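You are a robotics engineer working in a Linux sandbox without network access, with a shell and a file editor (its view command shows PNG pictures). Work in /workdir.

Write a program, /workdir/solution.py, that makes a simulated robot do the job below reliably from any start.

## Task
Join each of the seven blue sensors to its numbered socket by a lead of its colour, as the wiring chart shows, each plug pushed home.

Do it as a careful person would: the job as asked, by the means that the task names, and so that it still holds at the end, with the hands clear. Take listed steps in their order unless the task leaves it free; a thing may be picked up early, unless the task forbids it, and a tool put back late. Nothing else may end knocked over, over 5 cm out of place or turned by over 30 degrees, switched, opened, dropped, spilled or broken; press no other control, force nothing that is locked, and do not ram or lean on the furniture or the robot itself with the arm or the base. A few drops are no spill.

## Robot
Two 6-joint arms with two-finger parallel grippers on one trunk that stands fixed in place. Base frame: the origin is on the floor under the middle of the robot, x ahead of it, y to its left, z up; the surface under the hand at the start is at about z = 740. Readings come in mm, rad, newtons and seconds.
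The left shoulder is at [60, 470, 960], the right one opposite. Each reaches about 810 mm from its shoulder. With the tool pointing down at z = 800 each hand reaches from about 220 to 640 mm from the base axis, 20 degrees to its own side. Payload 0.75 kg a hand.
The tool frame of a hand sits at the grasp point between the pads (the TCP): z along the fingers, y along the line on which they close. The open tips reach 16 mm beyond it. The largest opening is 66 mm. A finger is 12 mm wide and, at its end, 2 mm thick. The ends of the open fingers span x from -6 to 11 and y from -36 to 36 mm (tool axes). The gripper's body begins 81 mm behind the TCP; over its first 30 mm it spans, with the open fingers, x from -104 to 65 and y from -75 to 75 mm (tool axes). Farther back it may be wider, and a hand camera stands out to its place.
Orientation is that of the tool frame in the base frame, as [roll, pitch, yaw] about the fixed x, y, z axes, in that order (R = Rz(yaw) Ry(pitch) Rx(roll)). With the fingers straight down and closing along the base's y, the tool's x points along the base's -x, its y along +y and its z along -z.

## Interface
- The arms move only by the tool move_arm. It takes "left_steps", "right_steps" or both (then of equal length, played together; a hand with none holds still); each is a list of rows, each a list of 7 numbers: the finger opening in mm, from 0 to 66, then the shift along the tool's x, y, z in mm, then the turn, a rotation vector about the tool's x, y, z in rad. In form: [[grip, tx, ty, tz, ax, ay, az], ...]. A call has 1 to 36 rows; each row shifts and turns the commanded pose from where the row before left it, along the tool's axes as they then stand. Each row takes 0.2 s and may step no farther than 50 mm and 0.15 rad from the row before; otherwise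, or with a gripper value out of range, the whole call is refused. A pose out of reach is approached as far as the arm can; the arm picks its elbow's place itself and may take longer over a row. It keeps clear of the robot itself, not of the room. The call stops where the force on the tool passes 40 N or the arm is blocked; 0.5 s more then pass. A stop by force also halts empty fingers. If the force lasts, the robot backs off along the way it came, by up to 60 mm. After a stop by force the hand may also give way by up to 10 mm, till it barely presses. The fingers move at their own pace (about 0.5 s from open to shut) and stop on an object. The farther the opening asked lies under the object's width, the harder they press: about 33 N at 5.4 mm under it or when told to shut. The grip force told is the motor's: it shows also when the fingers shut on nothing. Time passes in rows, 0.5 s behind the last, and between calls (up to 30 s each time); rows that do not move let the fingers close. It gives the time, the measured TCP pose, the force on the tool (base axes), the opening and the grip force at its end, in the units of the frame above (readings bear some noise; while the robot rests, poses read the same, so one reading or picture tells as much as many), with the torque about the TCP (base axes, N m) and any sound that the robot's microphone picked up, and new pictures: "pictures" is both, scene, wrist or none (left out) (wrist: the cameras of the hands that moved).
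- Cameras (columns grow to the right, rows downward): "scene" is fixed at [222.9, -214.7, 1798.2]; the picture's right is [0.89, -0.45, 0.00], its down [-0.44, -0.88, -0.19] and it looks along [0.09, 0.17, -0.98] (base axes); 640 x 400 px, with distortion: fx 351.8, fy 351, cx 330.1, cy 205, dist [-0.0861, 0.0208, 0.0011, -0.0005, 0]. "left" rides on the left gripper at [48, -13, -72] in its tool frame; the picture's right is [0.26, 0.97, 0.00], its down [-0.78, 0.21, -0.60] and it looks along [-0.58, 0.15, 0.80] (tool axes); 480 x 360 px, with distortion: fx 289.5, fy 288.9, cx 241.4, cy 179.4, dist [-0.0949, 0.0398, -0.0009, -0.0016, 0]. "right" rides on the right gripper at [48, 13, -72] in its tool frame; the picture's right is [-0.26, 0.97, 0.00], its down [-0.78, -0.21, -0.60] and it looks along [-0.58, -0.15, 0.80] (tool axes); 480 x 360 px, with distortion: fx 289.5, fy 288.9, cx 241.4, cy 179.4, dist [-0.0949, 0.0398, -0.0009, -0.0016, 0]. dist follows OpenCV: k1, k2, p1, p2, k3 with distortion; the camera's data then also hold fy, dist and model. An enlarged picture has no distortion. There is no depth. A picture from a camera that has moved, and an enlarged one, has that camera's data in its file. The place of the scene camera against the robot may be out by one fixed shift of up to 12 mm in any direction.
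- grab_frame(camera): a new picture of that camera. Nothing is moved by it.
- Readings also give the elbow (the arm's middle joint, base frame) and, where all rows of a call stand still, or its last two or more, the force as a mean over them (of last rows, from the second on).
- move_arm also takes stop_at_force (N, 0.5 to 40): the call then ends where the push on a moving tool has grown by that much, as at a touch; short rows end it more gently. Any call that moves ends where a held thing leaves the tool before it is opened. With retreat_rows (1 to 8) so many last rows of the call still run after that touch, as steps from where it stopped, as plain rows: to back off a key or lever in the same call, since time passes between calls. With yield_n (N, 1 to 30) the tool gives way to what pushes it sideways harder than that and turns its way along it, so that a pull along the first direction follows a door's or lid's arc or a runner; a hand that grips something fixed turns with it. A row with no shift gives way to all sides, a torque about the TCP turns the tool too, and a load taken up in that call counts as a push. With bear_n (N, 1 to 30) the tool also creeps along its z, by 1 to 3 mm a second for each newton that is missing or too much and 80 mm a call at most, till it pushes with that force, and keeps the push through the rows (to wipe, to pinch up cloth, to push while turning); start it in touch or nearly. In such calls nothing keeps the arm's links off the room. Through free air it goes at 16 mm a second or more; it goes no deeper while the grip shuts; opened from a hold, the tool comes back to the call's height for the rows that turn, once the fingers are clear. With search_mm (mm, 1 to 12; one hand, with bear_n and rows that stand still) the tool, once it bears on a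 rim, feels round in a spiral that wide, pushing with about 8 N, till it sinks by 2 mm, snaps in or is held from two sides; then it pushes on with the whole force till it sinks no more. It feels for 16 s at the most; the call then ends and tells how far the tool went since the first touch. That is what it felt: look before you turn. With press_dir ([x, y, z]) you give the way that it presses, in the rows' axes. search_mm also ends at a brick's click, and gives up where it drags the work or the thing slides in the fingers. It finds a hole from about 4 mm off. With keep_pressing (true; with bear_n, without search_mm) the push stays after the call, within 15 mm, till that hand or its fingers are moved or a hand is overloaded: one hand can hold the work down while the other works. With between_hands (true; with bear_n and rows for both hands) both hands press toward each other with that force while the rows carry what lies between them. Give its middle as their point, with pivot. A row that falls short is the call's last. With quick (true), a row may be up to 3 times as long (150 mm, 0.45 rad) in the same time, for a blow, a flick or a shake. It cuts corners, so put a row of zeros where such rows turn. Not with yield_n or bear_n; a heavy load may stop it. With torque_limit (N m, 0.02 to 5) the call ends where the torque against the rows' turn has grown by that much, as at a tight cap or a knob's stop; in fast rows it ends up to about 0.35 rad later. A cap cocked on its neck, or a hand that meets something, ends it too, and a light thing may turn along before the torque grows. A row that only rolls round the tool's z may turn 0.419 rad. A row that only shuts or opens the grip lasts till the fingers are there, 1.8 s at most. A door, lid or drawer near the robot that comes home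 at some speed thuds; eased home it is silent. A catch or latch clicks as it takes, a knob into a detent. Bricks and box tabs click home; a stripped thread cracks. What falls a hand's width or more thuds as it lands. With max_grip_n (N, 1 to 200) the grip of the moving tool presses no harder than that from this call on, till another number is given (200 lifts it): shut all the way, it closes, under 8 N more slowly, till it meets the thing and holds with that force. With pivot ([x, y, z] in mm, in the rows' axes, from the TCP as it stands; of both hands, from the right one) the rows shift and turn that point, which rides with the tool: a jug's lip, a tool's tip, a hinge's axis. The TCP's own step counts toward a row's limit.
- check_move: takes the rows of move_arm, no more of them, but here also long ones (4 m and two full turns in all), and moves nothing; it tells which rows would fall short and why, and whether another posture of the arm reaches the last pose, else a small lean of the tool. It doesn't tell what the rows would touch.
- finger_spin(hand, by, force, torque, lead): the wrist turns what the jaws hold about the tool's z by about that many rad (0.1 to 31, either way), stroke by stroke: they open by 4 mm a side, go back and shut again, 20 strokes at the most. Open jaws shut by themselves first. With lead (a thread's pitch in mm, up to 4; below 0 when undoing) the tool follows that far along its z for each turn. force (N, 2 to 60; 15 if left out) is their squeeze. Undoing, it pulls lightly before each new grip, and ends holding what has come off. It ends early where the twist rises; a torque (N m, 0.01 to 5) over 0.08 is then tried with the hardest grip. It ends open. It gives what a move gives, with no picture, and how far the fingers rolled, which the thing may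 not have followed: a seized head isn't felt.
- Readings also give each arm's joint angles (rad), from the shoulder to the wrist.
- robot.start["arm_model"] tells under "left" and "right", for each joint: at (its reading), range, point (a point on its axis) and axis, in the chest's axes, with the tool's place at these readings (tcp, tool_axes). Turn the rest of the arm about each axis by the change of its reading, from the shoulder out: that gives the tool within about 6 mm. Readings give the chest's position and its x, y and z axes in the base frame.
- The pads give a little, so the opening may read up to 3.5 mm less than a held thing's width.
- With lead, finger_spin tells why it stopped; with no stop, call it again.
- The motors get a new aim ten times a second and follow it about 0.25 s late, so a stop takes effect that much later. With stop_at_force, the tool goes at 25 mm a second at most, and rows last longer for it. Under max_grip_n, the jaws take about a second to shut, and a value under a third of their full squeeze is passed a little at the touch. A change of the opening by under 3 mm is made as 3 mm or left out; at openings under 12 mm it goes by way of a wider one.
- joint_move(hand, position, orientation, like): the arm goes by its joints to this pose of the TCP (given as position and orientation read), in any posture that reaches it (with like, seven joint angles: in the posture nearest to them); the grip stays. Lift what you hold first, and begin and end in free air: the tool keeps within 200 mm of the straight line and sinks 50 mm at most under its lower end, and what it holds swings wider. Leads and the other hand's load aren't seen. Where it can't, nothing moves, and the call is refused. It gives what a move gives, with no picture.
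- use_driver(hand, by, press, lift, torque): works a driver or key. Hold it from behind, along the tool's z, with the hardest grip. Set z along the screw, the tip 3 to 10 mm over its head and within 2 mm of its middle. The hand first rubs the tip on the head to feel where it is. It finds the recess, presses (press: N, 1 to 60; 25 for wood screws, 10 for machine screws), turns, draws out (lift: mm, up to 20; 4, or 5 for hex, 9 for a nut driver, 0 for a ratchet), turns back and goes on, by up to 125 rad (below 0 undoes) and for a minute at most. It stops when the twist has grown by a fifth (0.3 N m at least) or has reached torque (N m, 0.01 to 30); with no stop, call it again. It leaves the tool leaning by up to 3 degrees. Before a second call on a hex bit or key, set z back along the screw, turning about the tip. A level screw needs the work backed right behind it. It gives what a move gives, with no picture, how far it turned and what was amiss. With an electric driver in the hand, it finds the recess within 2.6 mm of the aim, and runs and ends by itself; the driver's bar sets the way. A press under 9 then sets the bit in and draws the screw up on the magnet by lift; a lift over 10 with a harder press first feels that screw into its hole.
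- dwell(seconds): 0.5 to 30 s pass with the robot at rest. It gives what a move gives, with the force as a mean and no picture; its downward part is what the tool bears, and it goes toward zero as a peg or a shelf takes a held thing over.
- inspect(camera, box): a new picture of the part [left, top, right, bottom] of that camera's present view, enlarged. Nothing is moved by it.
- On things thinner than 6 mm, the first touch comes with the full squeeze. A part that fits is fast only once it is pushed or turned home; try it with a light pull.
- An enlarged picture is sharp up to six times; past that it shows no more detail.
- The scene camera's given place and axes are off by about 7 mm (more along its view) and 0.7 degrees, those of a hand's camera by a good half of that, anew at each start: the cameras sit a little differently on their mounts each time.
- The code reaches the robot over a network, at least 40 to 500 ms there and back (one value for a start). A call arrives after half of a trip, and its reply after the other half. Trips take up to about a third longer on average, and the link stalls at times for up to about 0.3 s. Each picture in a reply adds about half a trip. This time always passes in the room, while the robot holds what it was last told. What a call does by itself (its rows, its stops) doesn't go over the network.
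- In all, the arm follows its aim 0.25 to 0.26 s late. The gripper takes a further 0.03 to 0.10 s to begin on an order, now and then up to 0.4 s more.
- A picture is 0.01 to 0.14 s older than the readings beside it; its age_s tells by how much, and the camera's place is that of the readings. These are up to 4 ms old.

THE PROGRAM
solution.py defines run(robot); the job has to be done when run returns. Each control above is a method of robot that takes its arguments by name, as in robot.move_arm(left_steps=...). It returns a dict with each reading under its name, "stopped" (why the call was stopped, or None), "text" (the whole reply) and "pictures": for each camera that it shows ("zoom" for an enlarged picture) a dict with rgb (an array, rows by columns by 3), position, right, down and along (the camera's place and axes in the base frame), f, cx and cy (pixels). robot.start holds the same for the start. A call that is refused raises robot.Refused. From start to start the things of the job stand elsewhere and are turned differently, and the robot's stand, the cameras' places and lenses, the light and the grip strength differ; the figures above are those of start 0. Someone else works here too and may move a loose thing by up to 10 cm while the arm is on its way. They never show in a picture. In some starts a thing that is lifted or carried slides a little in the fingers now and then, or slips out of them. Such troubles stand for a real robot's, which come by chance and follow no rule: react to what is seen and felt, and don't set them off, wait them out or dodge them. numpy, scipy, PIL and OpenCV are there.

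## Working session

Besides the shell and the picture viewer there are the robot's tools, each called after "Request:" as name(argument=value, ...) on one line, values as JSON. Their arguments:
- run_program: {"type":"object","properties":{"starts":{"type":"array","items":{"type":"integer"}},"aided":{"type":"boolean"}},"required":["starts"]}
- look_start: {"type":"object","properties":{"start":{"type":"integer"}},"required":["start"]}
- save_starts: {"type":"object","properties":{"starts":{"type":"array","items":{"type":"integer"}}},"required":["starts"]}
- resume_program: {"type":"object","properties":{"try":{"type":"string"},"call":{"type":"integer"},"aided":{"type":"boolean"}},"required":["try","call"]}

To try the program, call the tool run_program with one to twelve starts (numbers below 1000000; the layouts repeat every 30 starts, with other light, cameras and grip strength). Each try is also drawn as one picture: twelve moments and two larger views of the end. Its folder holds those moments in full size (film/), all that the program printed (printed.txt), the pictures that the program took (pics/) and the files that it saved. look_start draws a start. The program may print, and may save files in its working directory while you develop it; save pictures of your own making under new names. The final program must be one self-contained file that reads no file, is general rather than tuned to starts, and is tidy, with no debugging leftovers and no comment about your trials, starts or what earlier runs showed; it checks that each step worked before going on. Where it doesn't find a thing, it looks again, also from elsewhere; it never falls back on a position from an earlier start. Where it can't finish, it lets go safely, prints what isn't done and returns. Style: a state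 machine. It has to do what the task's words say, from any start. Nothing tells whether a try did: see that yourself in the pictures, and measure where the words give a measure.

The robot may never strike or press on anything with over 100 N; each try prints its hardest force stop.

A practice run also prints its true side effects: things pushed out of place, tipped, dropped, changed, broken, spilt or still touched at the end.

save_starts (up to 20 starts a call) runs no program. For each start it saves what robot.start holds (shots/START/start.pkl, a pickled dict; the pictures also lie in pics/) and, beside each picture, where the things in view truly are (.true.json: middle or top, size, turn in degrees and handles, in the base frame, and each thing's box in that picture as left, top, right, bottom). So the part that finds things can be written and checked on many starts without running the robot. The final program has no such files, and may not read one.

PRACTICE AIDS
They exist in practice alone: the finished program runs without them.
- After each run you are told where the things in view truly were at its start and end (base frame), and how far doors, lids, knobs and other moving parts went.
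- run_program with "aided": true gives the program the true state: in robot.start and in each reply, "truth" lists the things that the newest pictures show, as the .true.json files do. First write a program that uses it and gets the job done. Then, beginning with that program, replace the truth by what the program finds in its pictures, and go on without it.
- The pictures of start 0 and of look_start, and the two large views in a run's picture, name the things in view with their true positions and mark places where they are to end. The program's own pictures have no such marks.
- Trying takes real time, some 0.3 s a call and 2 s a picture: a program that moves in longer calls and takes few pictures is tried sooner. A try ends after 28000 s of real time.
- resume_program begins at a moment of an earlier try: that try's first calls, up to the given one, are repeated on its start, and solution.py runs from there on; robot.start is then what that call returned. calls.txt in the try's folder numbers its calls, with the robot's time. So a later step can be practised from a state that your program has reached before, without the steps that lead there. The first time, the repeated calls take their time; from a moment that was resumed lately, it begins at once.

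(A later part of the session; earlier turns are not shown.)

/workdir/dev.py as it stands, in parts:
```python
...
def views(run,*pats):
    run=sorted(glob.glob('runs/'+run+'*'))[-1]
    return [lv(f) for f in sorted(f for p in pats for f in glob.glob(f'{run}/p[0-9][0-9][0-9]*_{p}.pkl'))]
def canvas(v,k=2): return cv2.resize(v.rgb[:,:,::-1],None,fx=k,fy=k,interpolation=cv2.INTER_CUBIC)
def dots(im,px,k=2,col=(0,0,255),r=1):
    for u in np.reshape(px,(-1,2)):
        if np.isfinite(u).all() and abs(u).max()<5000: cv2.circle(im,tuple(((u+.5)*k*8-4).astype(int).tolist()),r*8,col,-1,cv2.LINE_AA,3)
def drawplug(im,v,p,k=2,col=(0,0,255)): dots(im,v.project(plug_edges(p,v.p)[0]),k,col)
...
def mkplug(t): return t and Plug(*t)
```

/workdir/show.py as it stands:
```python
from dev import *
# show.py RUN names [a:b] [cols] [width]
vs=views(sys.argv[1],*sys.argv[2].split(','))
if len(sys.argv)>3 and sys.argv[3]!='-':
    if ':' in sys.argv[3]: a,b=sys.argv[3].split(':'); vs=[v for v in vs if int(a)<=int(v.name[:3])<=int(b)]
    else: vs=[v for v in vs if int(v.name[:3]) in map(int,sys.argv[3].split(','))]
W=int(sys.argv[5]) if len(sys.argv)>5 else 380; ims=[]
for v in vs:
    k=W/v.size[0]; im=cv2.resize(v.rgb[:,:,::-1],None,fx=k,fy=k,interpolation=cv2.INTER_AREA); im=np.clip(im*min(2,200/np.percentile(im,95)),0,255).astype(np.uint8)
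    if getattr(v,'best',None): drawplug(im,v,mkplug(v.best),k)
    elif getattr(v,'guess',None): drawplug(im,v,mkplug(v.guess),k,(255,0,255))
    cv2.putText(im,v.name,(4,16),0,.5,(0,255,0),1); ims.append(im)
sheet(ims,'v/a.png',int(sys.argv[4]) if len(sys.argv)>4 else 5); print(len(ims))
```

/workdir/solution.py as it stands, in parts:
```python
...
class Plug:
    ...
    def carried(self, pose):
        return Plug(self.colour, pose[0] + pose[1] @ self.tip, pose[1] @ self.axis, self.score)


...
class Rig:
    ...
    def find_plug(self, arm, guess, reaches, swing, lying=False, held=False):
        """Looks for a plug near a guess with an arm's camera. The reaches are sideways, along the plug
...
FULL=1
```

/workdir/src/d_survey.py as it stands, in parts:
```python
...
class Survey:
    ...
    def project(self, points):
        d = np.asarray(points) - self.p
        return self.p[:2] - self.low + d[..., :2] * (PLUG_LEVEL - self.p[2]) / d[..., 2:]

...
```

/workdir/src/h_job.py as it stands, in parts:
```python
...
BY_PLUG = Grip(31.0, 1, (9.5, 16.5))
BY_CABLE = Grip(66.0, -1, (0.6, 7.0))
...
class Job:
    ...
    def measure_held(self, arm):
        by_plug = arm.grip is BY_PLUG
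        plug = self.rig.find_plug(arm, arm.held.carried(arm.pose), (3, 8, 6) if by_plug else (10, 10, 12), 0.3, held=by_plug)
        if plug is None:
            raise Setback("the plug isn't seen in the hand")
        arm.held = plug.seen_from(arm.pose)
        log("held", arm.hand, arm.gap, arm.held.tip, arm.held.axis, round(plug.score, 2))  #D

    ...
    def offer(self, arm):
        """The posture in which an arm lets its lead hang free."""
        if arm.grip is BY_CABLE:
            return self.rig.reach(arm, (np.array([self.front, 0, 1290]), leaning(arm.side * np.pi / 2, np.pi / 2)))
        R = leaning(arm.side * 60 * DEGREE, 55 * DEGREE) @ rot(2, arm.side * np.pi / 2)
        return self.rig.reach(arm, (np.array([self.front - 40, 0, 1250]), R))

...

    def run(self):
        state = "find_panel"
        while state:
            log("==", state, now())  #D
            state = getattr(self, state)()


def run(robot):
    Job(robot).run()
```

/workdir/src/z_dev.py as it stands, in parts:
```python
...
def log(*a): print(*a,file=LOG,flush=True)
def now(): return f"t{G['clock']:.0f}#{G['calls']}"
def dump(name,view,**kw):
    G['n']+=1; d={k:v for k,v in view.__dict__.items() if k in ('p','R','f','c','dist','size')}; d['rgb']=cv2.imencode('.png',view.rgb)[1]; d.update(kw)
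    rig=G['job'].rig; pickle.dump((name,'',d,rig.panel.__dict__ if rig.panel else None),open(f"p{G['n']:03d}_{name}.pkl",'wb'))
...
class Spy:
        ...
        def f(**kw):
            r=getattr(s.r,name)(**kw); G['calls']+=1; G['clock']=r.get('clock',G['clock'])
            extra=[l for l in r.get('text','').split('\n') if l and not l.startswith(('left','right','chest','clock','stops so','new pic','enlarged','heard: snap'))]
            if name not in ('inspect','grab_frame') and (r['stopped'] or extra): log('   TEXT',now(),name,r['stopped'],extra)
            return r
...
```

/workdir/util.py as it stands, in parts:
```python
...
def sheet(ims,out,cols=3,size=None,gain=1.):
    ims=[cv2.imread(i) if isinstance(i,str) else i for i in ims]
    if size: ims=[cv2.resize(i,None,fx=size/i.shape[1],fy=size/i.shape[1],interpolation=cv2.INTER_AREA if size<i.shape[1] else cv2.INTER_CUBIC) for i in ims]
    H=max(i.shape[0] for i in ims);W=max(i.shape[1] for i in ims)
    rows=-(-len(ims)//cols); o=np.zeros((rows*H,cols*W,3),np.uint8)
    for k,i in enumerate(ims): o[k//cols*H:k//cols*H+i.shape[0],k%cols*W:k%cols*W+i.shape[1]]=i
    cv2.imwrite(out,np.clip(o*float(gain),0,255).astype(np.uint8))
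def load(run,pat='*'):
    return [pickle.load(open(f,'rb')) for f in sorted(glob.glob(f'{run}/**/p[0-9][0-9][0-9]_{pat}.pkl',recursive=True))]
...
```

View /workdir/v/a.png

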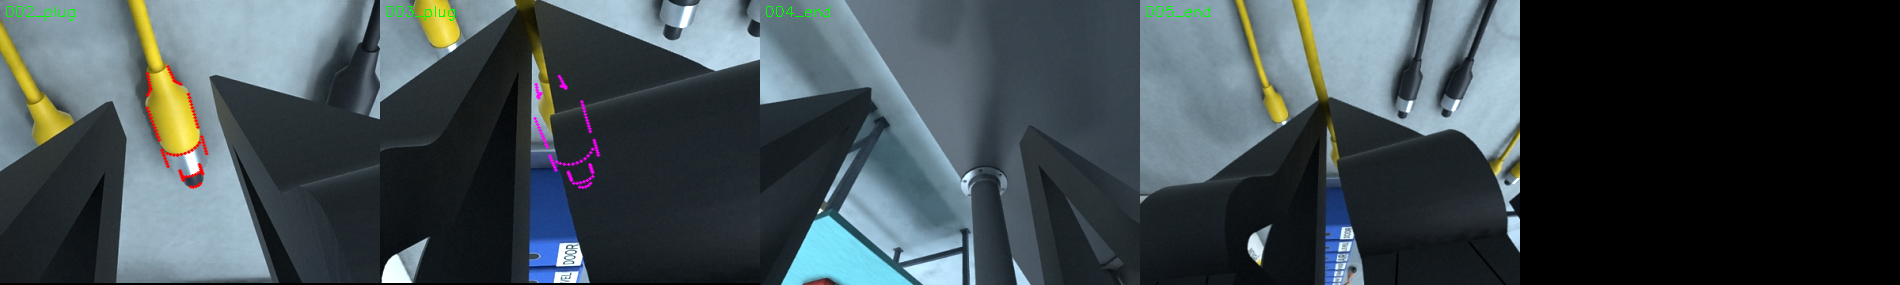

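```bash
cd /workdir && python3 - <<'E'
s=open('src/h_job.py').read()
s=s.replace('''        by_plug = arm.grip is BY_PLUG
        plug = self.rig.find_plug(arm, arm.held.carried(arm.pose), (3, 8, 6) if by_plug else (10, 10, 12), 0.3, held=by_plug)
''','''        if arm.grip is BY_CABLE:
            return
        plug = self.rig.find_plug(arm, arm.held.carried(arm.pose), (3, 8, 6), 0.3, held=True)
''')
s=s.replace('''    def run(self):
        state = "find_panel"
        while state:
            log("==", state, now())  #D
''','''    def run(self, state="find_panel"):
        while state:
            checkpoint(self, state)  #D
''')
open('src/h_job.py','w').write(s)
s=open('src/z_dev.py').read()
s=s.replace('''def run(robot):
    t=time.time(); job=G['job']=Job(Spy(robot)); G['full']=FULL
    try: job.run()''','''class Pk(pickle.Pickler):
    def persistent_id(s,o):
        if isinstance(o,Spy): return 'SPY'
        if o is BY_PLUG: return 'BY_PLUG'
        if o is BY_CABLE: return 'BY_CABLE'
        if isinstance(o,type) and globals().get(o.__name__) is o and o.__module__==__name__: return o.__name__
        if isinstance(o,np.ndarray) and o.size>50000: return 'NONE'
class Up(pickle.Unpickler):
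    def persistent_load(s,k): return G['spy'] if k=='SPY' else None if k=='NONE' else globals()[k]
def checkpoint(job,state):
    log('==',state,now()); Pk(open(f"c{G['calls']:04d}_{state}.ck",'wb')).dump((job,state,G['n'],G['calls']))
def run(robot):
    t=time.time(); G['spy']=Spy(robot); G['full']=FULL; state='find_panel'
    if RESUME:
        import io,base64
        job,state,G['n'],G['calls']=Up(io.BytesIO(base64.b64decode(RESUME))).load()
    else: job=Job(G['spy'])
    G['job']=job
    try: job.run(state)''')
open('src/z_dev.py','w').write(s)
open('mk','w').write('''#!/bin/bash
# mk [0|1] [RUN CALL]: dev build; mk final: clean build
if [ "$1" = final ]; then cat src/[a-w]_*.py | grep -v '  #D$' > solution.py; else
R=""; if [ -n "$2" ]; then f=$(ls runs/$2*/c$(printf %04d $3)_*.ck | tail -1); echo $f; R=$(base64 -w0 $f); fi
(cat src/[a-z]_*.py; echo "FULL=${1:-1}"; echo "RESUME='$R'") > solution.py; fi
python3 -m py_compile solution.py && wc -l solution.py
''')
E
./mk 1
```

```text
1359 solution.py
```

Request:
run_program(starts=[15])

```text
start 15: the program ran to its end; ended at 235 s after 155 calls; force stops 0; side effects: io yellow lead6 b is still touched; io yellow lead6 is still touched; picture: runs/021_start15/film.png
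truly, at the start (base frame, mm): yellow sensor lead middle [339.0, 270.0, 743.0]; yellow plug middle [345.0, 155.0, 747.0], turned 12.0 degrees; yellow plug middle [384.0, 164.0, 747.0], turned -166.0 degrees; yellow sensor lead middle [367.0, -383.0, 743.0]; yellow plug middle [344.0, -269.0, 747.0], turned -180.0 degrees; yellow plug middle [384.0, -268.0, 747.0], turned 2.0 degrees; orange sensor lead middle [417.0, 251.0, 745.0]; orange plug middle [416.0, 137.0, 749.0], turned 53.0 degrees; orange plug middle [458.0, 149.0, 747.0], turned -153.0 degrees; black sensor lead middle [505.0, -500.0, 743.0]; black plug middle [481.0, -386.0, 747.0], turned -179.0 degrees; black plug middle [521.0, -385.0, 747.0], turned 3.0 degrees; orange sensor lead middle [533.0, 251.0, 743.0]; orange plug middle [512.0, 139.0, 747.0], turned -2.0 degrees; orange plug middle [550.0, 135.0, 747.0], turned -177.0 degrees; black sensor lead middle [678.0, 227.0, 743.0]
truly, at the end (base frame, mm): yellow sensor lead middle [339.0, 270.0, 743.0]; yellow plug middle [345.0, 155.0, 747.0], turned 12.0 degrees; yellow plug middle [384.0, 164.0, 747.0], turned -166.0 degrees; yellow sensor lead middle [367.0, -383.0, 743.0]; yellow plug middle [344.0, -269.0, 747.0], turned -180.0 degrees; yellow plug middle [384.0, -268.0, 747.0], turned 2.0 degrees; orange sensor lead middle [417.0, 251.0, 745.0]; orange plug middle [416.0, 137.0, 749.0], turned 53.0 degrees; orange plug middle [458.0, 149.0, 747.0], turned -153.0 degrees; black sensor lead middle [505.0, -500.0, 743.0]; black plug middle [481.0, -386.0, 747.0], turned -179.0 degrees; black plug middle [521.0, -385.0, 747.0], turned 3.0 degrees; orange sensor lead middle [533.0, 251.0, 743.0]; orange plug middle [512.0, 139.0, 747.0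], turned -2.0 degrees; orange plug middle [550.0, 135.0, 747.0], turned -177.0 degrees; black sensor lead middle [678.0, 227.0, 743.0]
EXC Setback("the plug doesn't go home")
done [] t234#155 190
```

```bash
cd /workdir && ./lg 021 '14,$' | grep -v '^ p0' | head -90; python3 show.py 021 plug,end,s,over,fail
```

```text
== survey t66#32
CHOSE 0 left 0.6 66.0 yellow [554.4 -354.8 747.2] [80.0 0.00 0.00] 0
== pick_up t66#40
 cand 0.55 0.52 [4.2 -2.1 -1.14] [0.27 -0.96 -0.01]
shut 2.9 [-62.9 -0.18 22.9] [0.99 0.00 -0.16]
== take_hanging t122#56
 cand 1.0 1.0 [1.04 1.6 23.3] [-0.01 -0.08 1.00]
watch t131#59 [346.6 8.1 928.7] [-0.01 -0.08 1.00] 1.0 [1.7 9.9 -360.4]
 cand 1.0 0.99 [-0.41 1.43 23.6] [0.00 -0.09 1.00]
watch t133#61 [345.1 7.9 928.9] [0.00 -0.09 1.00] 0.99 [0.30 9.8 -360.4]
 cand 1.0 0.99 [0.81 -0.04 1.08] [-0.02 -0.08 1.00]
watch t136#63 [345.9 7.9 930.0] [-0.02 -0.08 1.00] 0.99 [1.17 9.9 -359.7]
 cand 1.0 1.0 [0.70 -0.26 1.17] [-0.01 -0.08 1.00]
watch t138#65 [345.8 7.6 930.1] [-0.01 -0.08 1.00] 1.0 [1.18 9.7 -359.8]
shut left 13.4 [29.4 -1.9 18.6] [-0.90 0.01 -0.43]
 cand 1.0 0.89 [1.30 3.4 0.60] [-0.01 -0.06 1.00]
held left 13.4 [29.5 1.16 18.7] [-0.90 0.02 -0.43] 0.89
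== plug_socket t143#70
 cand 1.0 0.85 [0.12 -0.15 0.31] [0.00 -0.02 1.00]
held left 13.4 [29.4 1.41 18.8] [-0.90 0.02 -0.43] 0.85
over 2 [-0.59 -0.35 1.8]
 push 4 [-0.02 -0.39 -3.1] [-0.30 -0.40 5.7] 
 push 8 [0.07 -0.62 -3.3] [-5.2 10.8 11.2] 
 push 11 [0.07 -0.71 -3.5] [0.30 -2.6 13.1] 
 push 14 [0.32 -0.87 -3.6] [-2.1 3.6 16.4] 
 push 17 [0.87 -1.09 -3.7] [-3.8 5.8 18.5] 
 cand 1.0 0.86 [-0.16 -0.15 0.62] [0.03 -0.03 1.00]
held left 13.4 [29.6 2.0 17.8] [-0.92 -0.00 -0.40] 0.86
over 2 [-2.5 0.62 2.1]
 push 4 [-2.5 -1.40 -3.5] [-5.1 10.4 7.6] 
 push 8 [-2.5 -1.46 -3.6] [-0.50 -2.7 10.3] 
 push 11 [-2.5 -1.50 -3.6] [0.30 -0.60 14.3] 
 push 14 [-1.18 -2.1 -3.8] [-5.5 10.6 17.5] 
 push 17 [-1.45 -1.8 -3.9] [3.5 -7.5 8.3] 
 cand 1.0 0.87 [-0.14 -0.06 0.46] [0.04 -0.01 1.00]
held left 13.4 [29.9 2.0 16.6] [-0.93 -0.00 -0.37] 0.87
over 2 [0.98 -0.27 2.0]
 push 4 [2.5 -1.27 -3.8] [0.00 -3.2 7.5] 
 push 8 [1.6 -0.52 -3.8] [6.8 -12.2 1.30] 
 push 11 [1.7 -0.74 -3.9] [-3.5 8.9 15.6] 
 push 14 [1.8 -0.99 -3.9] [-3.0 4.8 16.8] 
 push 17 [1.8 -1.28 -4.0] [-4.8 8.4 19.9] 
 cand 1.0 0.87 [-0.07 0.06 0.45] [0.00 -0.00 1.00]
held left 13.4 [29.9 1.9 16.5] [-0.93 -0.00 -0.37] 0.87
over 2 [-0.58 1.21 2.0]
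 push 4 [0.40 0.91 -4.0] [-5.6 11.1 10.3] 
 push 8 [0.45 0.72 -4.1] [-1.9 2.4 12.4] 
 push 11 [0.45 0.71 -4.1] [-1.40 2.0 14.1] 
 push 14 [0.70 0.55 -4.2] [-2.1 5.8 18.6] 
 push 17 [0.84 0.49 -4.1] [1.8 -5.8 16.0] 
 cand 1.0 0.84 [-0.06 -0.05 0.49] [0.01 0.00 1.00]
held left 13.4 [29.8 1.7 16.1] [-0.93 0.01 -0.36] 0.84
over 2 [-0.48 -1.8 2.6]
 push 4 [-0.50 -3.1 -3.8] [4.1 -11.6 -0.60] 
 push 8 [-0.21 -3.3 -3.9] [-4.1 6.6 13.7] 
 push 11 [-0.23 -3.2 -3.8] [4.3 -10.3 4.4] 
 push 14 [1.42 -4.2 -4.6] [-4.2 8.9 16.0] 
 push 17 [1.31 -3.6 -4.4] [5.6 -9.7 8.2] 
 cand 1.0 0.89 [-0.41 -0.28 0.78] [0.04 -0.01 1.00]
held left 13.4 [29.8 1.8 14.7] [-0.95 0.00 -0.32] 0.89
Traceback (most recent call last):
 File "solution.py", line 1350, in run
 try: job.run(state)
 ~~~~~~~^^^^^^^
 File "solution.py", line 1298, in run
 state = getattr(self, state)()
 File "solution.py", line 1263, in plug_socket
 self.insert(main, hole, azimuth)
 ~~~~~~~~~~~^^^^^^^^^^^^^^^^^^^^^
 File "solution.py", line 1253, in insert
 raise Setback("the plug doesn't go home")
<run_path>.Setback: the plug doesn't go home

left [450.5 -58.5 833.6] [1.17 1.02 1.09 -1.6 0.89 2.0] 13.4
[357.5 -245.9 946.3] [0.10 0.37 2.1 1.34 1.5 0.66] 2.7
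25
```

```bash
cd /workdir && cat > t5.py <<'E'
from dev import *
vs=views(sys.argv[1],*sys.argv[2].split(','))[:int(sys.argv[3])]; ims=[]
for v in vs:
    im=canvas(v,1.3); im=np.clip(im*1.8,0,255).astype(np.uint8)
    a=np.linspace(0,6.28,16); ring=np.stack([np.cos(a),np.sin(a),0*a],1)*4.2
    if v.f[0]<1000: dots(im,v.project(v.panel.holes[:,None]+ring),1.3,(0,255,0))
    if getattr(v,'best',None): drawplug(im,v,mkplug(v.best),1.3)
    cv2.putText(im,v.name,(4,16),0,.5,(0,255,0),1); ims.append(im)
sheet(ims,'v/a.png',3,624)
E
python3 - <<'E'
import re
s=open('/workdir/t5.py').read().replace("[:int(sys.argv[3])]","; vs=[v for v in vs if int(v.name[:3]) in map(int,sys.argv[3].split(','))]").replace("; ims=[]","\nims=[]"); open('/workdir/t5.py','w').write(s)
E
python3 t5.py 021 plug,over,fail 3,6,7,8,9,10
```

```text
(no output)
```

View /workdir/v/a.png

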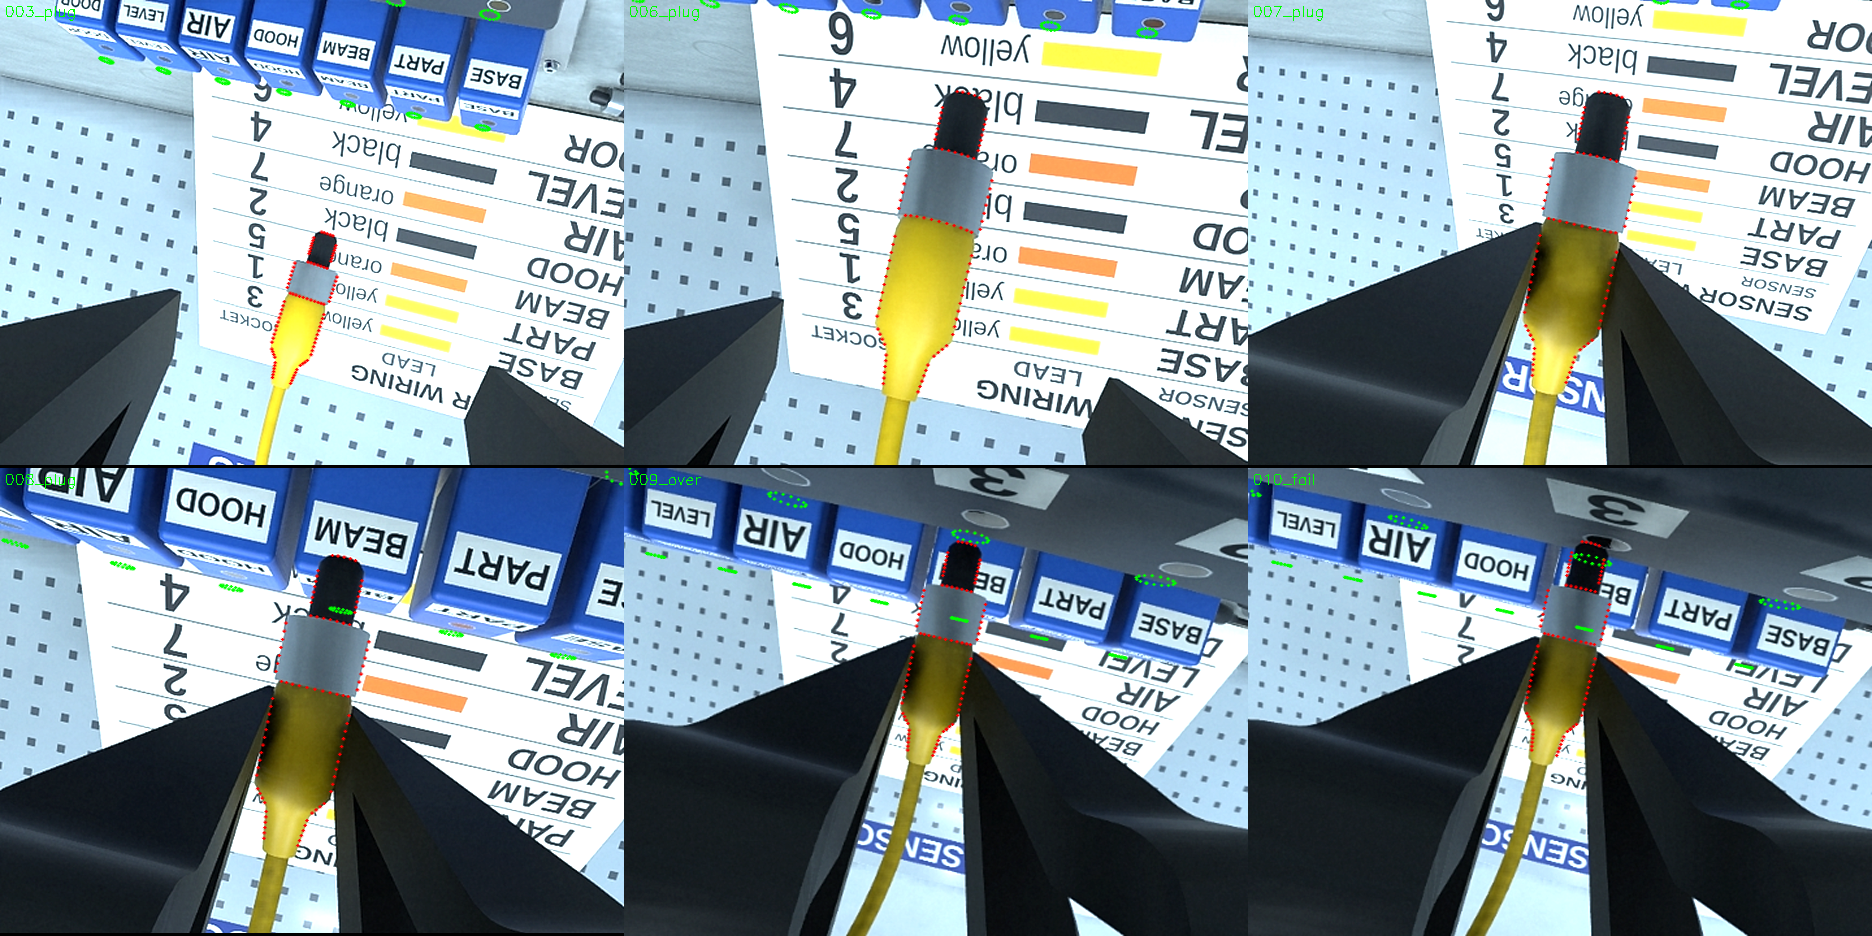

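```bash
cd /workdir && ls -la . src && wc -l src/*.py && cat mk lg && cat src/a_geom.py src/b_panel.py
```

```text
.:
total 152
drwxr-xr-x 11 agent agent  4096 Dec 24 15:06 .
drwxr-xr-x 22 root  root   4096 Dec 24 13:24 ..
drwx------  3 agent agent  4096 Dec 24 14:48 .config
drwxr-xr-x  2 agent agent  4096 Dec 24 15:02 __pycache__
-rw-r--r--  1 agent agent  1422 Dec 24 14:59 dev.py
-rw-r--r--  1 agent agent   893 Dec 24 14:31 k1.py
-rw-r--r--  1 agent agent  1236 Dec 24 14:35 k2.py
-rwxr-xr-x  1 agent agent   128 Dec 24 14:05 lg
-rwxr-xr-x  1 agent agent   397 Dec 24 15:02 mk
drwxr-xr-x  2 agent agent  4096 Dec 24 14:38 old
drwxr-xr-x  2 agent agent  4096 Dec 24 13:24 pics
-rw-r--r--  1 agent agent   581 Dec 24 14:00 plot.py
drwxr-xr-x 40 agent agent  4096 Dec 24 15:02 runs
drwxr-xr-x 32 agent agent  4096 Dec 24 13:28 shots
-rw-r--r--  1 agent agent   861 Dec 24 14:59 show.py
-rw-r--r--  1 agent agent 64410 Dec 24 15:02 solution.py
drwxr-xr-x  2 agent agent  4096 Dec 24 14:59 src
drwxr-xr-x  3 agent agent  4096 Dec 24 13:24 start0
-rw-r--r--  1 agent agent   851 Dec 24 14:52 t3.py
-rw-r--r--  1 agent agent   311 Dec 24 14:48 t4.py
-rw-r--r--  1 agent agent   539 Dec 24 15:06 t5.py
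-rw-r--r--  1 agent agent  2821 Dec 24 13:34 util.py
drwxr-xr-x  2 agent agent  4096 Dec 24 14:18 v

src:
total 88
drwxr-xr-x  2 agent agent  4096 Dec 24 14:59 .
drwxr-xr-x 11 agent agent  4096 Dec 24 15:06 ..
-rw-r--r--  1 agent agent  5501 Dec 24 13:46 a_geom.py
-rw-r--r--  1 agent agent  6880 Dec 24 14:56 b_panel.py
-rw-r--r--  1 agent agent  9624 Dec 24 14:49 c_plug.py
-rw-r--r--  1 agent agent  5024 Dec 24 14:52 d_survey.py
-rw-r--r--  1 agent agent  4671 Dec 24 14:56 f_arm.py
-rw-r--r--  1 agent agent 10337 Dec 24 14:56 g_rig.py
-rw-r--r--  1 agent agent 19004 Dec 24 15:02 h_job.py
-rw-r--r--  1 agent agent  3352 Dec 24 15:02 z_dev.py
  150 src/a_geom.py
  160 src/b_panel.py
  192 src/c_plug.py
   97 src/d_survey.py
  100 src/f_arm.py
  206 src/g_rig.py
  397 src/h_job.py
   55 src/z_dev.py
 1357 total
#!/bin/bash
# mk [0|1] [RUN CALL]: dev build; mk final: clean build
if [ "$1" = final ]; then cat src/[a-w]_*.py | grep -v '  #D$' > solution.py; else
R=""; if [ -n "$2" ]; then f=$(ls runs/$2*/c$(printf %04d $3)_*.ck | tail -1); echo $f; R=$(base64 -w0 $f); fi
(cat src/[a-z]_*.py; echo "FULL=${1:-1}"; echo "RESUME='$R'") > solution.py; fi
python3 -m py_compile solution.py && wc -l solution.py
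#!/bin/bash
cat runs/$1*/log.txt | sed 's/right //; s/  */ /g; s/\[ /[/g; s/ \]/]/g' | cut -c1-${3:-170} | sed -n "${2:-1,\$}p"
import itertools
import time

import cv2
import numpy as np
from scipy import ndimage
from scipy.optimize import least_squares, linear_sum_assignment
from scipy.spatial.transform import Rotation

HANDS = ("left", "right")
SIDE = {"left": -1, "right": 1}
UP = np.array([0.0, 0.0, 1.0])
TABLE = 740.0


def unit(v):
    v = np.asarray(v, float)
    return v / np.linalg.norm(v, axis=-1, keepdims=True)


def turn(rotvec):
    return cv2.Rodrigues(np.asarray(rotvec, float))[0]


def turn_of(R):
    return Rotation.from_matrix(R).as_rotvec()


def rot(axis, a):
    c, s = np.cos(a), np.sin(a)
    if axis == 0:
        return np.array([[1, 0, 0], [0, c, -s], [0, s, c]])
    if axis == 1:
        return np.array([[c, 0, s], [0, 1, 0], [-s, 0, c]])
    return np.array([[c, -s, 0], [s, c, 0], [0, 0, 1]])


def heading(azimuth):
    return np.array([np.cos(azimuth), np.sin(azimuth), 0.0])


def leaning(azimuth, lean, side=1):
    """Tool axes with the fingers leaning from straight down toward an azimuth.
    With side 1 the hand camera is on the underside, with -1 on the upper side."""
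    h = heading(azimuth)
    z = np.sin(lean) * h - np.cos(lean) * UP
    x = -side * (np.cos(lean) * h + np.sin(lean) * UP)
    return np.stack([x, np.cross(z, x), z], 1)


# ---------------------------------------------------------------- arm kinematics

UPPER_ARM = np.array([60.0, 0.0, 300.0])
FOREARM = 300.0
HAND_LENGTH = 199.7
TOOL_AT_ZERO = np.array([[0, 0, 1.0], [0, 1, 0], [-1, 0, 0]])
JOINT_LOW = np.array([-3.054, -1.815, 0.3, -3.054, -1.833, -3.054])
JOINT_HIGH = np.array([3.054, 1.222, 3.107, 3.054, 2.199, 3.054])


def shoulder(hand):
    return np.array([60.0, -470.0 * SIDE[hand], 960.0])


def forward(hand, q):
    s = SIDE[hand]
    upper = rot(2, s * q[0]) @ rot(1, q[1])
    fore = upper @ rot(1, q[2] - np.pi / 2)
    R = fore @ rot(0, s * q[3]) @ rot(1, q[4]) @ rot(0, s * q[5]) @ TOOL_AT_ZERO
    return shoulder(hand) + upper @ UPPER_ARM + fore[:, 0] * FOREARM + R[:, 2] * HAND_LENGTH, R


def inverse(hand, p, R, bend=1):
    """Joint angles for a tool pose (bend: sign of the wrist's pitch), or None."""
    s = SIDE[hand]
    w = p - R[:, 2] * HAND_LENGTH - shoulder(hand)
    length, crook = np.linalg.norm(UPPER_ARM), np.arctan2(UPPER_ARM[0], UPPER_ARM[2])
    c = (w @ w - length ** 2 - FOREARM ** 2) / (2 * length * FOREARM)
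    if abs(c) > 1:
        return None
    e = np.arccos(c)
    waist = np.arctan2(w[1], w[0])
    lift = np.arctan2(np.hypot(w[0], w[1]), w[2]) - crook - np.arctan2(
        FOREARM * np.sin(e), length + FOREARM * np.cos(e))
    M = (rot(2, waist) @ rot(1, lift + e + crook - np.pi / 2)).T @ R @ TOOL_AT_ZERO.T
    return np.array([s * waist, lift, e + crook, s * np.arctan2(bend * M[1, 0], -bend * M[2, 0]),
                     bend * np.arccos(np.clip(M[0, 0], -1, 1)),
                     s * np.arctan2(bend * M[0, 1], bend * M[0, 2])])


# ---------------------------------------------------------------- cameras

class View:
    """A picture with its camera: place p and axes R (right, down, along as columns)."""

    def __init__(self, picture):
        self.rgb = np.asarray(picture["rgb"])
        self.p = np.array(picture["position"], float)
        u, _, v = np.linalg.svd(np.stack([picture[k] for k in ("right", "down", "along")], 1))
        self.R = u @ v
        self.f = np.array([picture["f"], picture.get("fy", picture["f"])], float)
        self.c = np.array([picture["cx"], picture["cy"]], float)
        dist = picture.get("dist")
        self.dist = np.zeros(5) if dist is None else np.array(dist, float)
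        self.size = np.array(self.rgb.shape[1::-1])

    def project(self, points, pose=None):
        p, R = pose or (self.p, self.R)
        d = (np.asarray(points, float) - p) @ R
        z = np.maximum(d[..., 2], 1.0)
        x, y = np.clip(d[..., 0] / z, -3, 3), np.clip(d[..., 1] / z, -3, 3)
        k1, k2, p1, p2, _ = self.dist
        r2 = np.minimum(x * x + y * y, 2.0)
        g = 1 + k1 * r2 + k2 * r2 * r2
        return np.stack([x * g + 2 * p1 * x * y + p2 * (r2 + 2 * x * x),
                         y * g + p1 * (r2 + 2 * y * y) + 2 * p2 * x * y], -1) * self.f + self.c

    def rays(self, pixels):
        n = (np.asarray(pixels, float).reshape(-1, 1, 2) - self.c) / self.f
        n = cv2.undistortPointsIter(n, np.eye(3), self.dist, None, None, (3, 20, 1e-8))[:, 0]
        return np.c_[n, np.ones(len(n))] @ self.R.T

    def on_level(self, pixels, z):
        d = self.rays(pixels)
        return self.p + d * ((z - self.p[2]) / d[:, 2])[:, None]

    def inside(self, pixels, margin=0):
        return ((pixels >= margin) & (pixels <= self.size - 1 - margin)).all(-1)

    def sample(self, points, image=None):
        return sample(self.rgb if image is None else image, self.project(points))


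def sample(image, pixels):
    """Bilinear samples of an image at an array of pixel positions."""
    flat = np.asarray(pixels, np.float32).reshape(-1, 2)
    grid = np.zeros((-(-len(flat) // 512) * 512, 2), np.float32)
    grid[:len(flat)] = flat
    out = cv2.remap(image, grid.reshape(-1, 512, 2), None, cv2.INTER_LINEAR,
                    borderMode=cv2.BORDER_REPLICATE)
    return out.reshape(len(grid), -1)[:len(flat)].reshape(pixels.shape[:-1] + image.shape[2:])


def nudged(pose, d):
    """A pose shifted by d[:3] and turned about its own place by d[3:]."""
    return pose[0] + d[:3], turn(d[3:]) @ pose[1]


def pose_change(a, b):
    return np.r_[b[0] - a[0], turn_of(b[1] @ a[1].T)]


# ---------------------------------------------------------------- the panel

PITCH, ROW_GAP = 44.0, 115.0
SOCKET_TOP, SENSOR_TOP = TABLE + 38.0, TABLE + 52.0
# Holes 0-6 are the sockets and 7-13 the sensors, each from left to right, about the panel's middle.
HOLES = np.array([[(r - 0.5) * ROW_GAP, (3 - k) * PITCH, (SOCKET_TOP, SENSOR_TOP)[r]]
                  for r in (0, 1) for k in range(7)])


class Panel:
    def __init__(self, middle, yaw):
        self.p, self.R, self.yaw = np.array([middle[0], middle[1], 0.0]), rot(2, yaw), yaw
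        self.holes = self.world(HOLES)

    def world(self, points):
        return np.asarray(points, float) @ self.R.T + self.p

    def local(self, points):
        return (np.asarray(points, float) - self.p) @ self.R

    def distance(self, points):
        points = self.local(points)
        return np.minimum(box_distance(points, (-90, -158, 0), (-38, 158, SOCKET_TOP)),
                          box_distance(points, (25, -152, 0), (77, 152, SENSOR_TOP)))


def dark_spots(view):
    """Middles of the dark elliptical spots in a picture."""
    grey = cv2.GaussianBlur(view.rgb.astype(np.float32).mean(2), (0, 0), 0.6)
    spots = []
    for level in range(10, 100, 3):
        _, labels, stats, middles = cv2.connectedComponentsWithStats(
            (grey < level).astype(np.uint8), connectivity=4)
        for k in np.nonzero((stats[:, 4] > 20) & (stats[:, 4] < 1500))[0]:
            x, y, w, h, area = stats[k]
            if not view.inside(np.array([[x, y], [x + w, y + h]]), 2).all():
                continue
            m = cv2.moments((labels[y:y + h, x:x + w] == k).astype(np.uint8), True)
            low, high = np.linalg.eigvalsh([[m["mu20"], m["mu11"]], [m["mu11"], m["mu02"]]]) / area
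            if high < 6 * low and area > 0.97 * 4 * np.pi * np.sqrt(low * high):
                spots.append((area, middles[k]))
    kept = []
    for _, spot in sorted(spots, key=lambda s: -s[0]):
        if all(np.linalg.norm(spot - other) > 5 for other in kept):
            kept.append(spot)
    return np.array(kept).reshape(-1, 2)


def blueness(rgb):
    r, g, b = np.moveaxis(rgb.astype(np.float32), -1, 0)
    return (b > 1.9 * r + 12) & (b > 1.4 * g)


def match_panel(view):
    """The panel that best explains the dark spots, with the pixels of its holes (NaN: unseen)."""
    spots = dark_spots(view)
    if len(spots) < 8:
        return None
    levels = [view.on_level(spots, z)[:, :2] for z in (SOCKET_TOP, SENSOR_TOP)]
    blue = cv2.blur(blueness(view.rgb).astype(np.float32), (3, 3))
    best = None
    for a, b in itertools.permutations(levels[1], 2):
        if abs(np.linalg.norm(a - b) - PITCH) > 6 or a[1] <= b[1]:
            continue
        yaw = np.arctan2(b[0] - a[0], a[1] - b[1])
        for k in range(7, 14):
            model = HOLES @ rot(2, yaw).T
            model = model[:, :2] - model[k, :2] + a
            for _ in range(3):
                gaps = np.vstack([np.linalg.norm(model[7 * r:7 * r + 7, None] - levels[r], axis=2)
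                                  for r in (0, 1)])
                near, good = gaps.argmin(1), gaps.min(1) < 9
                found = np.array([levels[i // 7][j] for i, j in enumerate(near)])
                if good.sum() < 3:
                    break
                A = cv2.estimateAffinePartial2D(HOLES[good, :2], found[good], ransacReprojThreshold=50)[0]
                model = HOLES[:, :2] @ A[:, :2].T + A[:, 2]
            else:
                panel = Panel(A[:, 2], np.arctan2(A[1, 0], A[0, 0]))
                score = good.sum() + view.sample(panel.holes[7:] + panel.R[:, 0] * 11, blue).sum() / 2
                if best is None or score > best[0]:
                    best = score, panel, np.where(good[:, None], spots[near], np.nan)
    if best is None or best[0] < 11:
        return None
    return best[1:]


def fit_pose(view, spread, points, pixels, normals=None, noise=0.3, start=None):
    """Robust correction of a camera's pose from image points (or edge points with their
    normals), under a prior covariance. Returns it with its covariance and the residuals."""
    prior, pose = np.linalg.inv(spread), (view.p, view.R)
    d = np.zeros(6) if start is None else start.copy()
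    steps = np.diag([0.01] * 3 + [1e-5] * 3)

    def residual(x):
        r = view.project(points, nudged(pose, x)) - pixels
        return r.ravel() if normals is None else (r * normals).sum(1)

    for round_ in range(8):
        r = residual(d)
        J = np.stack([(residual(d + s) - r) / s.sum() for s in steps], 1)
        scale = max(2.5 * noise, np.median(abs(r)) * (3 if round_ < 5 else 0))
        w = 1 / (1 + (r / scale) ** 2) ** 2 / noise ** 2
        H = prior + J.T @ (J * w[:, None])
        d -= np.linalg.solve(H, prior @ d + J.T @ (w * r))
    return d, np.linalg.inv(H), residual(d)


class Calibration:
    """Kalman filter for what the readings don't tell. The world is tied to the panel; the state
    is the base's place in it, and for each arm six joint offsets and its camera's mounting."""

    ARM = np.r_[np.radians([0.5, 0.5, 0.7, 2.2, 2.2, 2.8]), [3.5] * 3, np.radians([0.35] * 3)]
    BASE = np.r_[12.0, 12.0, 2.5, np.radians([0.15, 0.15, 0.8])]
    PLAY = np.r_[[0.6] * 3, np.radians([0.2] * 3)]

    def __init__(self):
        self.x = np.zeros(30)
        self.P = np.diag(np.r_[self.BASE, self.ARM, self.ARM] ** 2)

    def part(self, hand, x=None):
        x = self.x if x is None else x
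        return x[:6], x[6 + 12 * HANDS.index(hand):][:12]

    def tool(self, hand, q, x=None):
        """True tool pose at these joint readings."""
        base, arm = self.part(hand, x)
        p, R = forward(hand, q + arm[:6])
        B = turn(base[3:])
        return B @ (p - BENCH_MIDDLE) + BENCH_MIDDLE + base[:3], B @ R

    def joints(self, hand, p, R, bend=1):
        """Joint readings at which the tool has this true pose, or None."""
        base, arm = self.part(hand)
        B = turn(base[3:])
        q = inverse(hand, B.T @ (p - base[:3] - BENCH_MIDDLE) + BENCH_MIDDLE, B.T @ R, bend)
        return None if q is None else q - arm[:6]

    def camera(self, hand, q, mount, x=None):
        arm = self.part(hand, x)[1]
        p, R = self.tool(hand, q, x)
        at, axes = nudged(mount, arm[6:])
        return p + R @ at, R @ axes

    def spread(self, hand, q, mount):
        pose = self.camera(hand, q, mount)
        J = np.stack([pose_change(pose, self.camera(hand, q, mount, self.x + s)) / 1e-4
                      for s in 1e-4 * np.eye(30)], 1)
        return J, J @ self.P @ J.T + np.diag(self.PLAY ** 2)

    def learn(self, J, spread, d, left_over):
        gain = self.P @ J.T @ np.linalg.inv(spread)
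        self.x = self.x + gain @ d
        self.P = self.P - gain @ (spread - left_over) @ gain.T
        self.P = (self.P + self.P.T) / 2


BENCH_MIDDLE = np.array([450.0, 0.0, TABLE])
```

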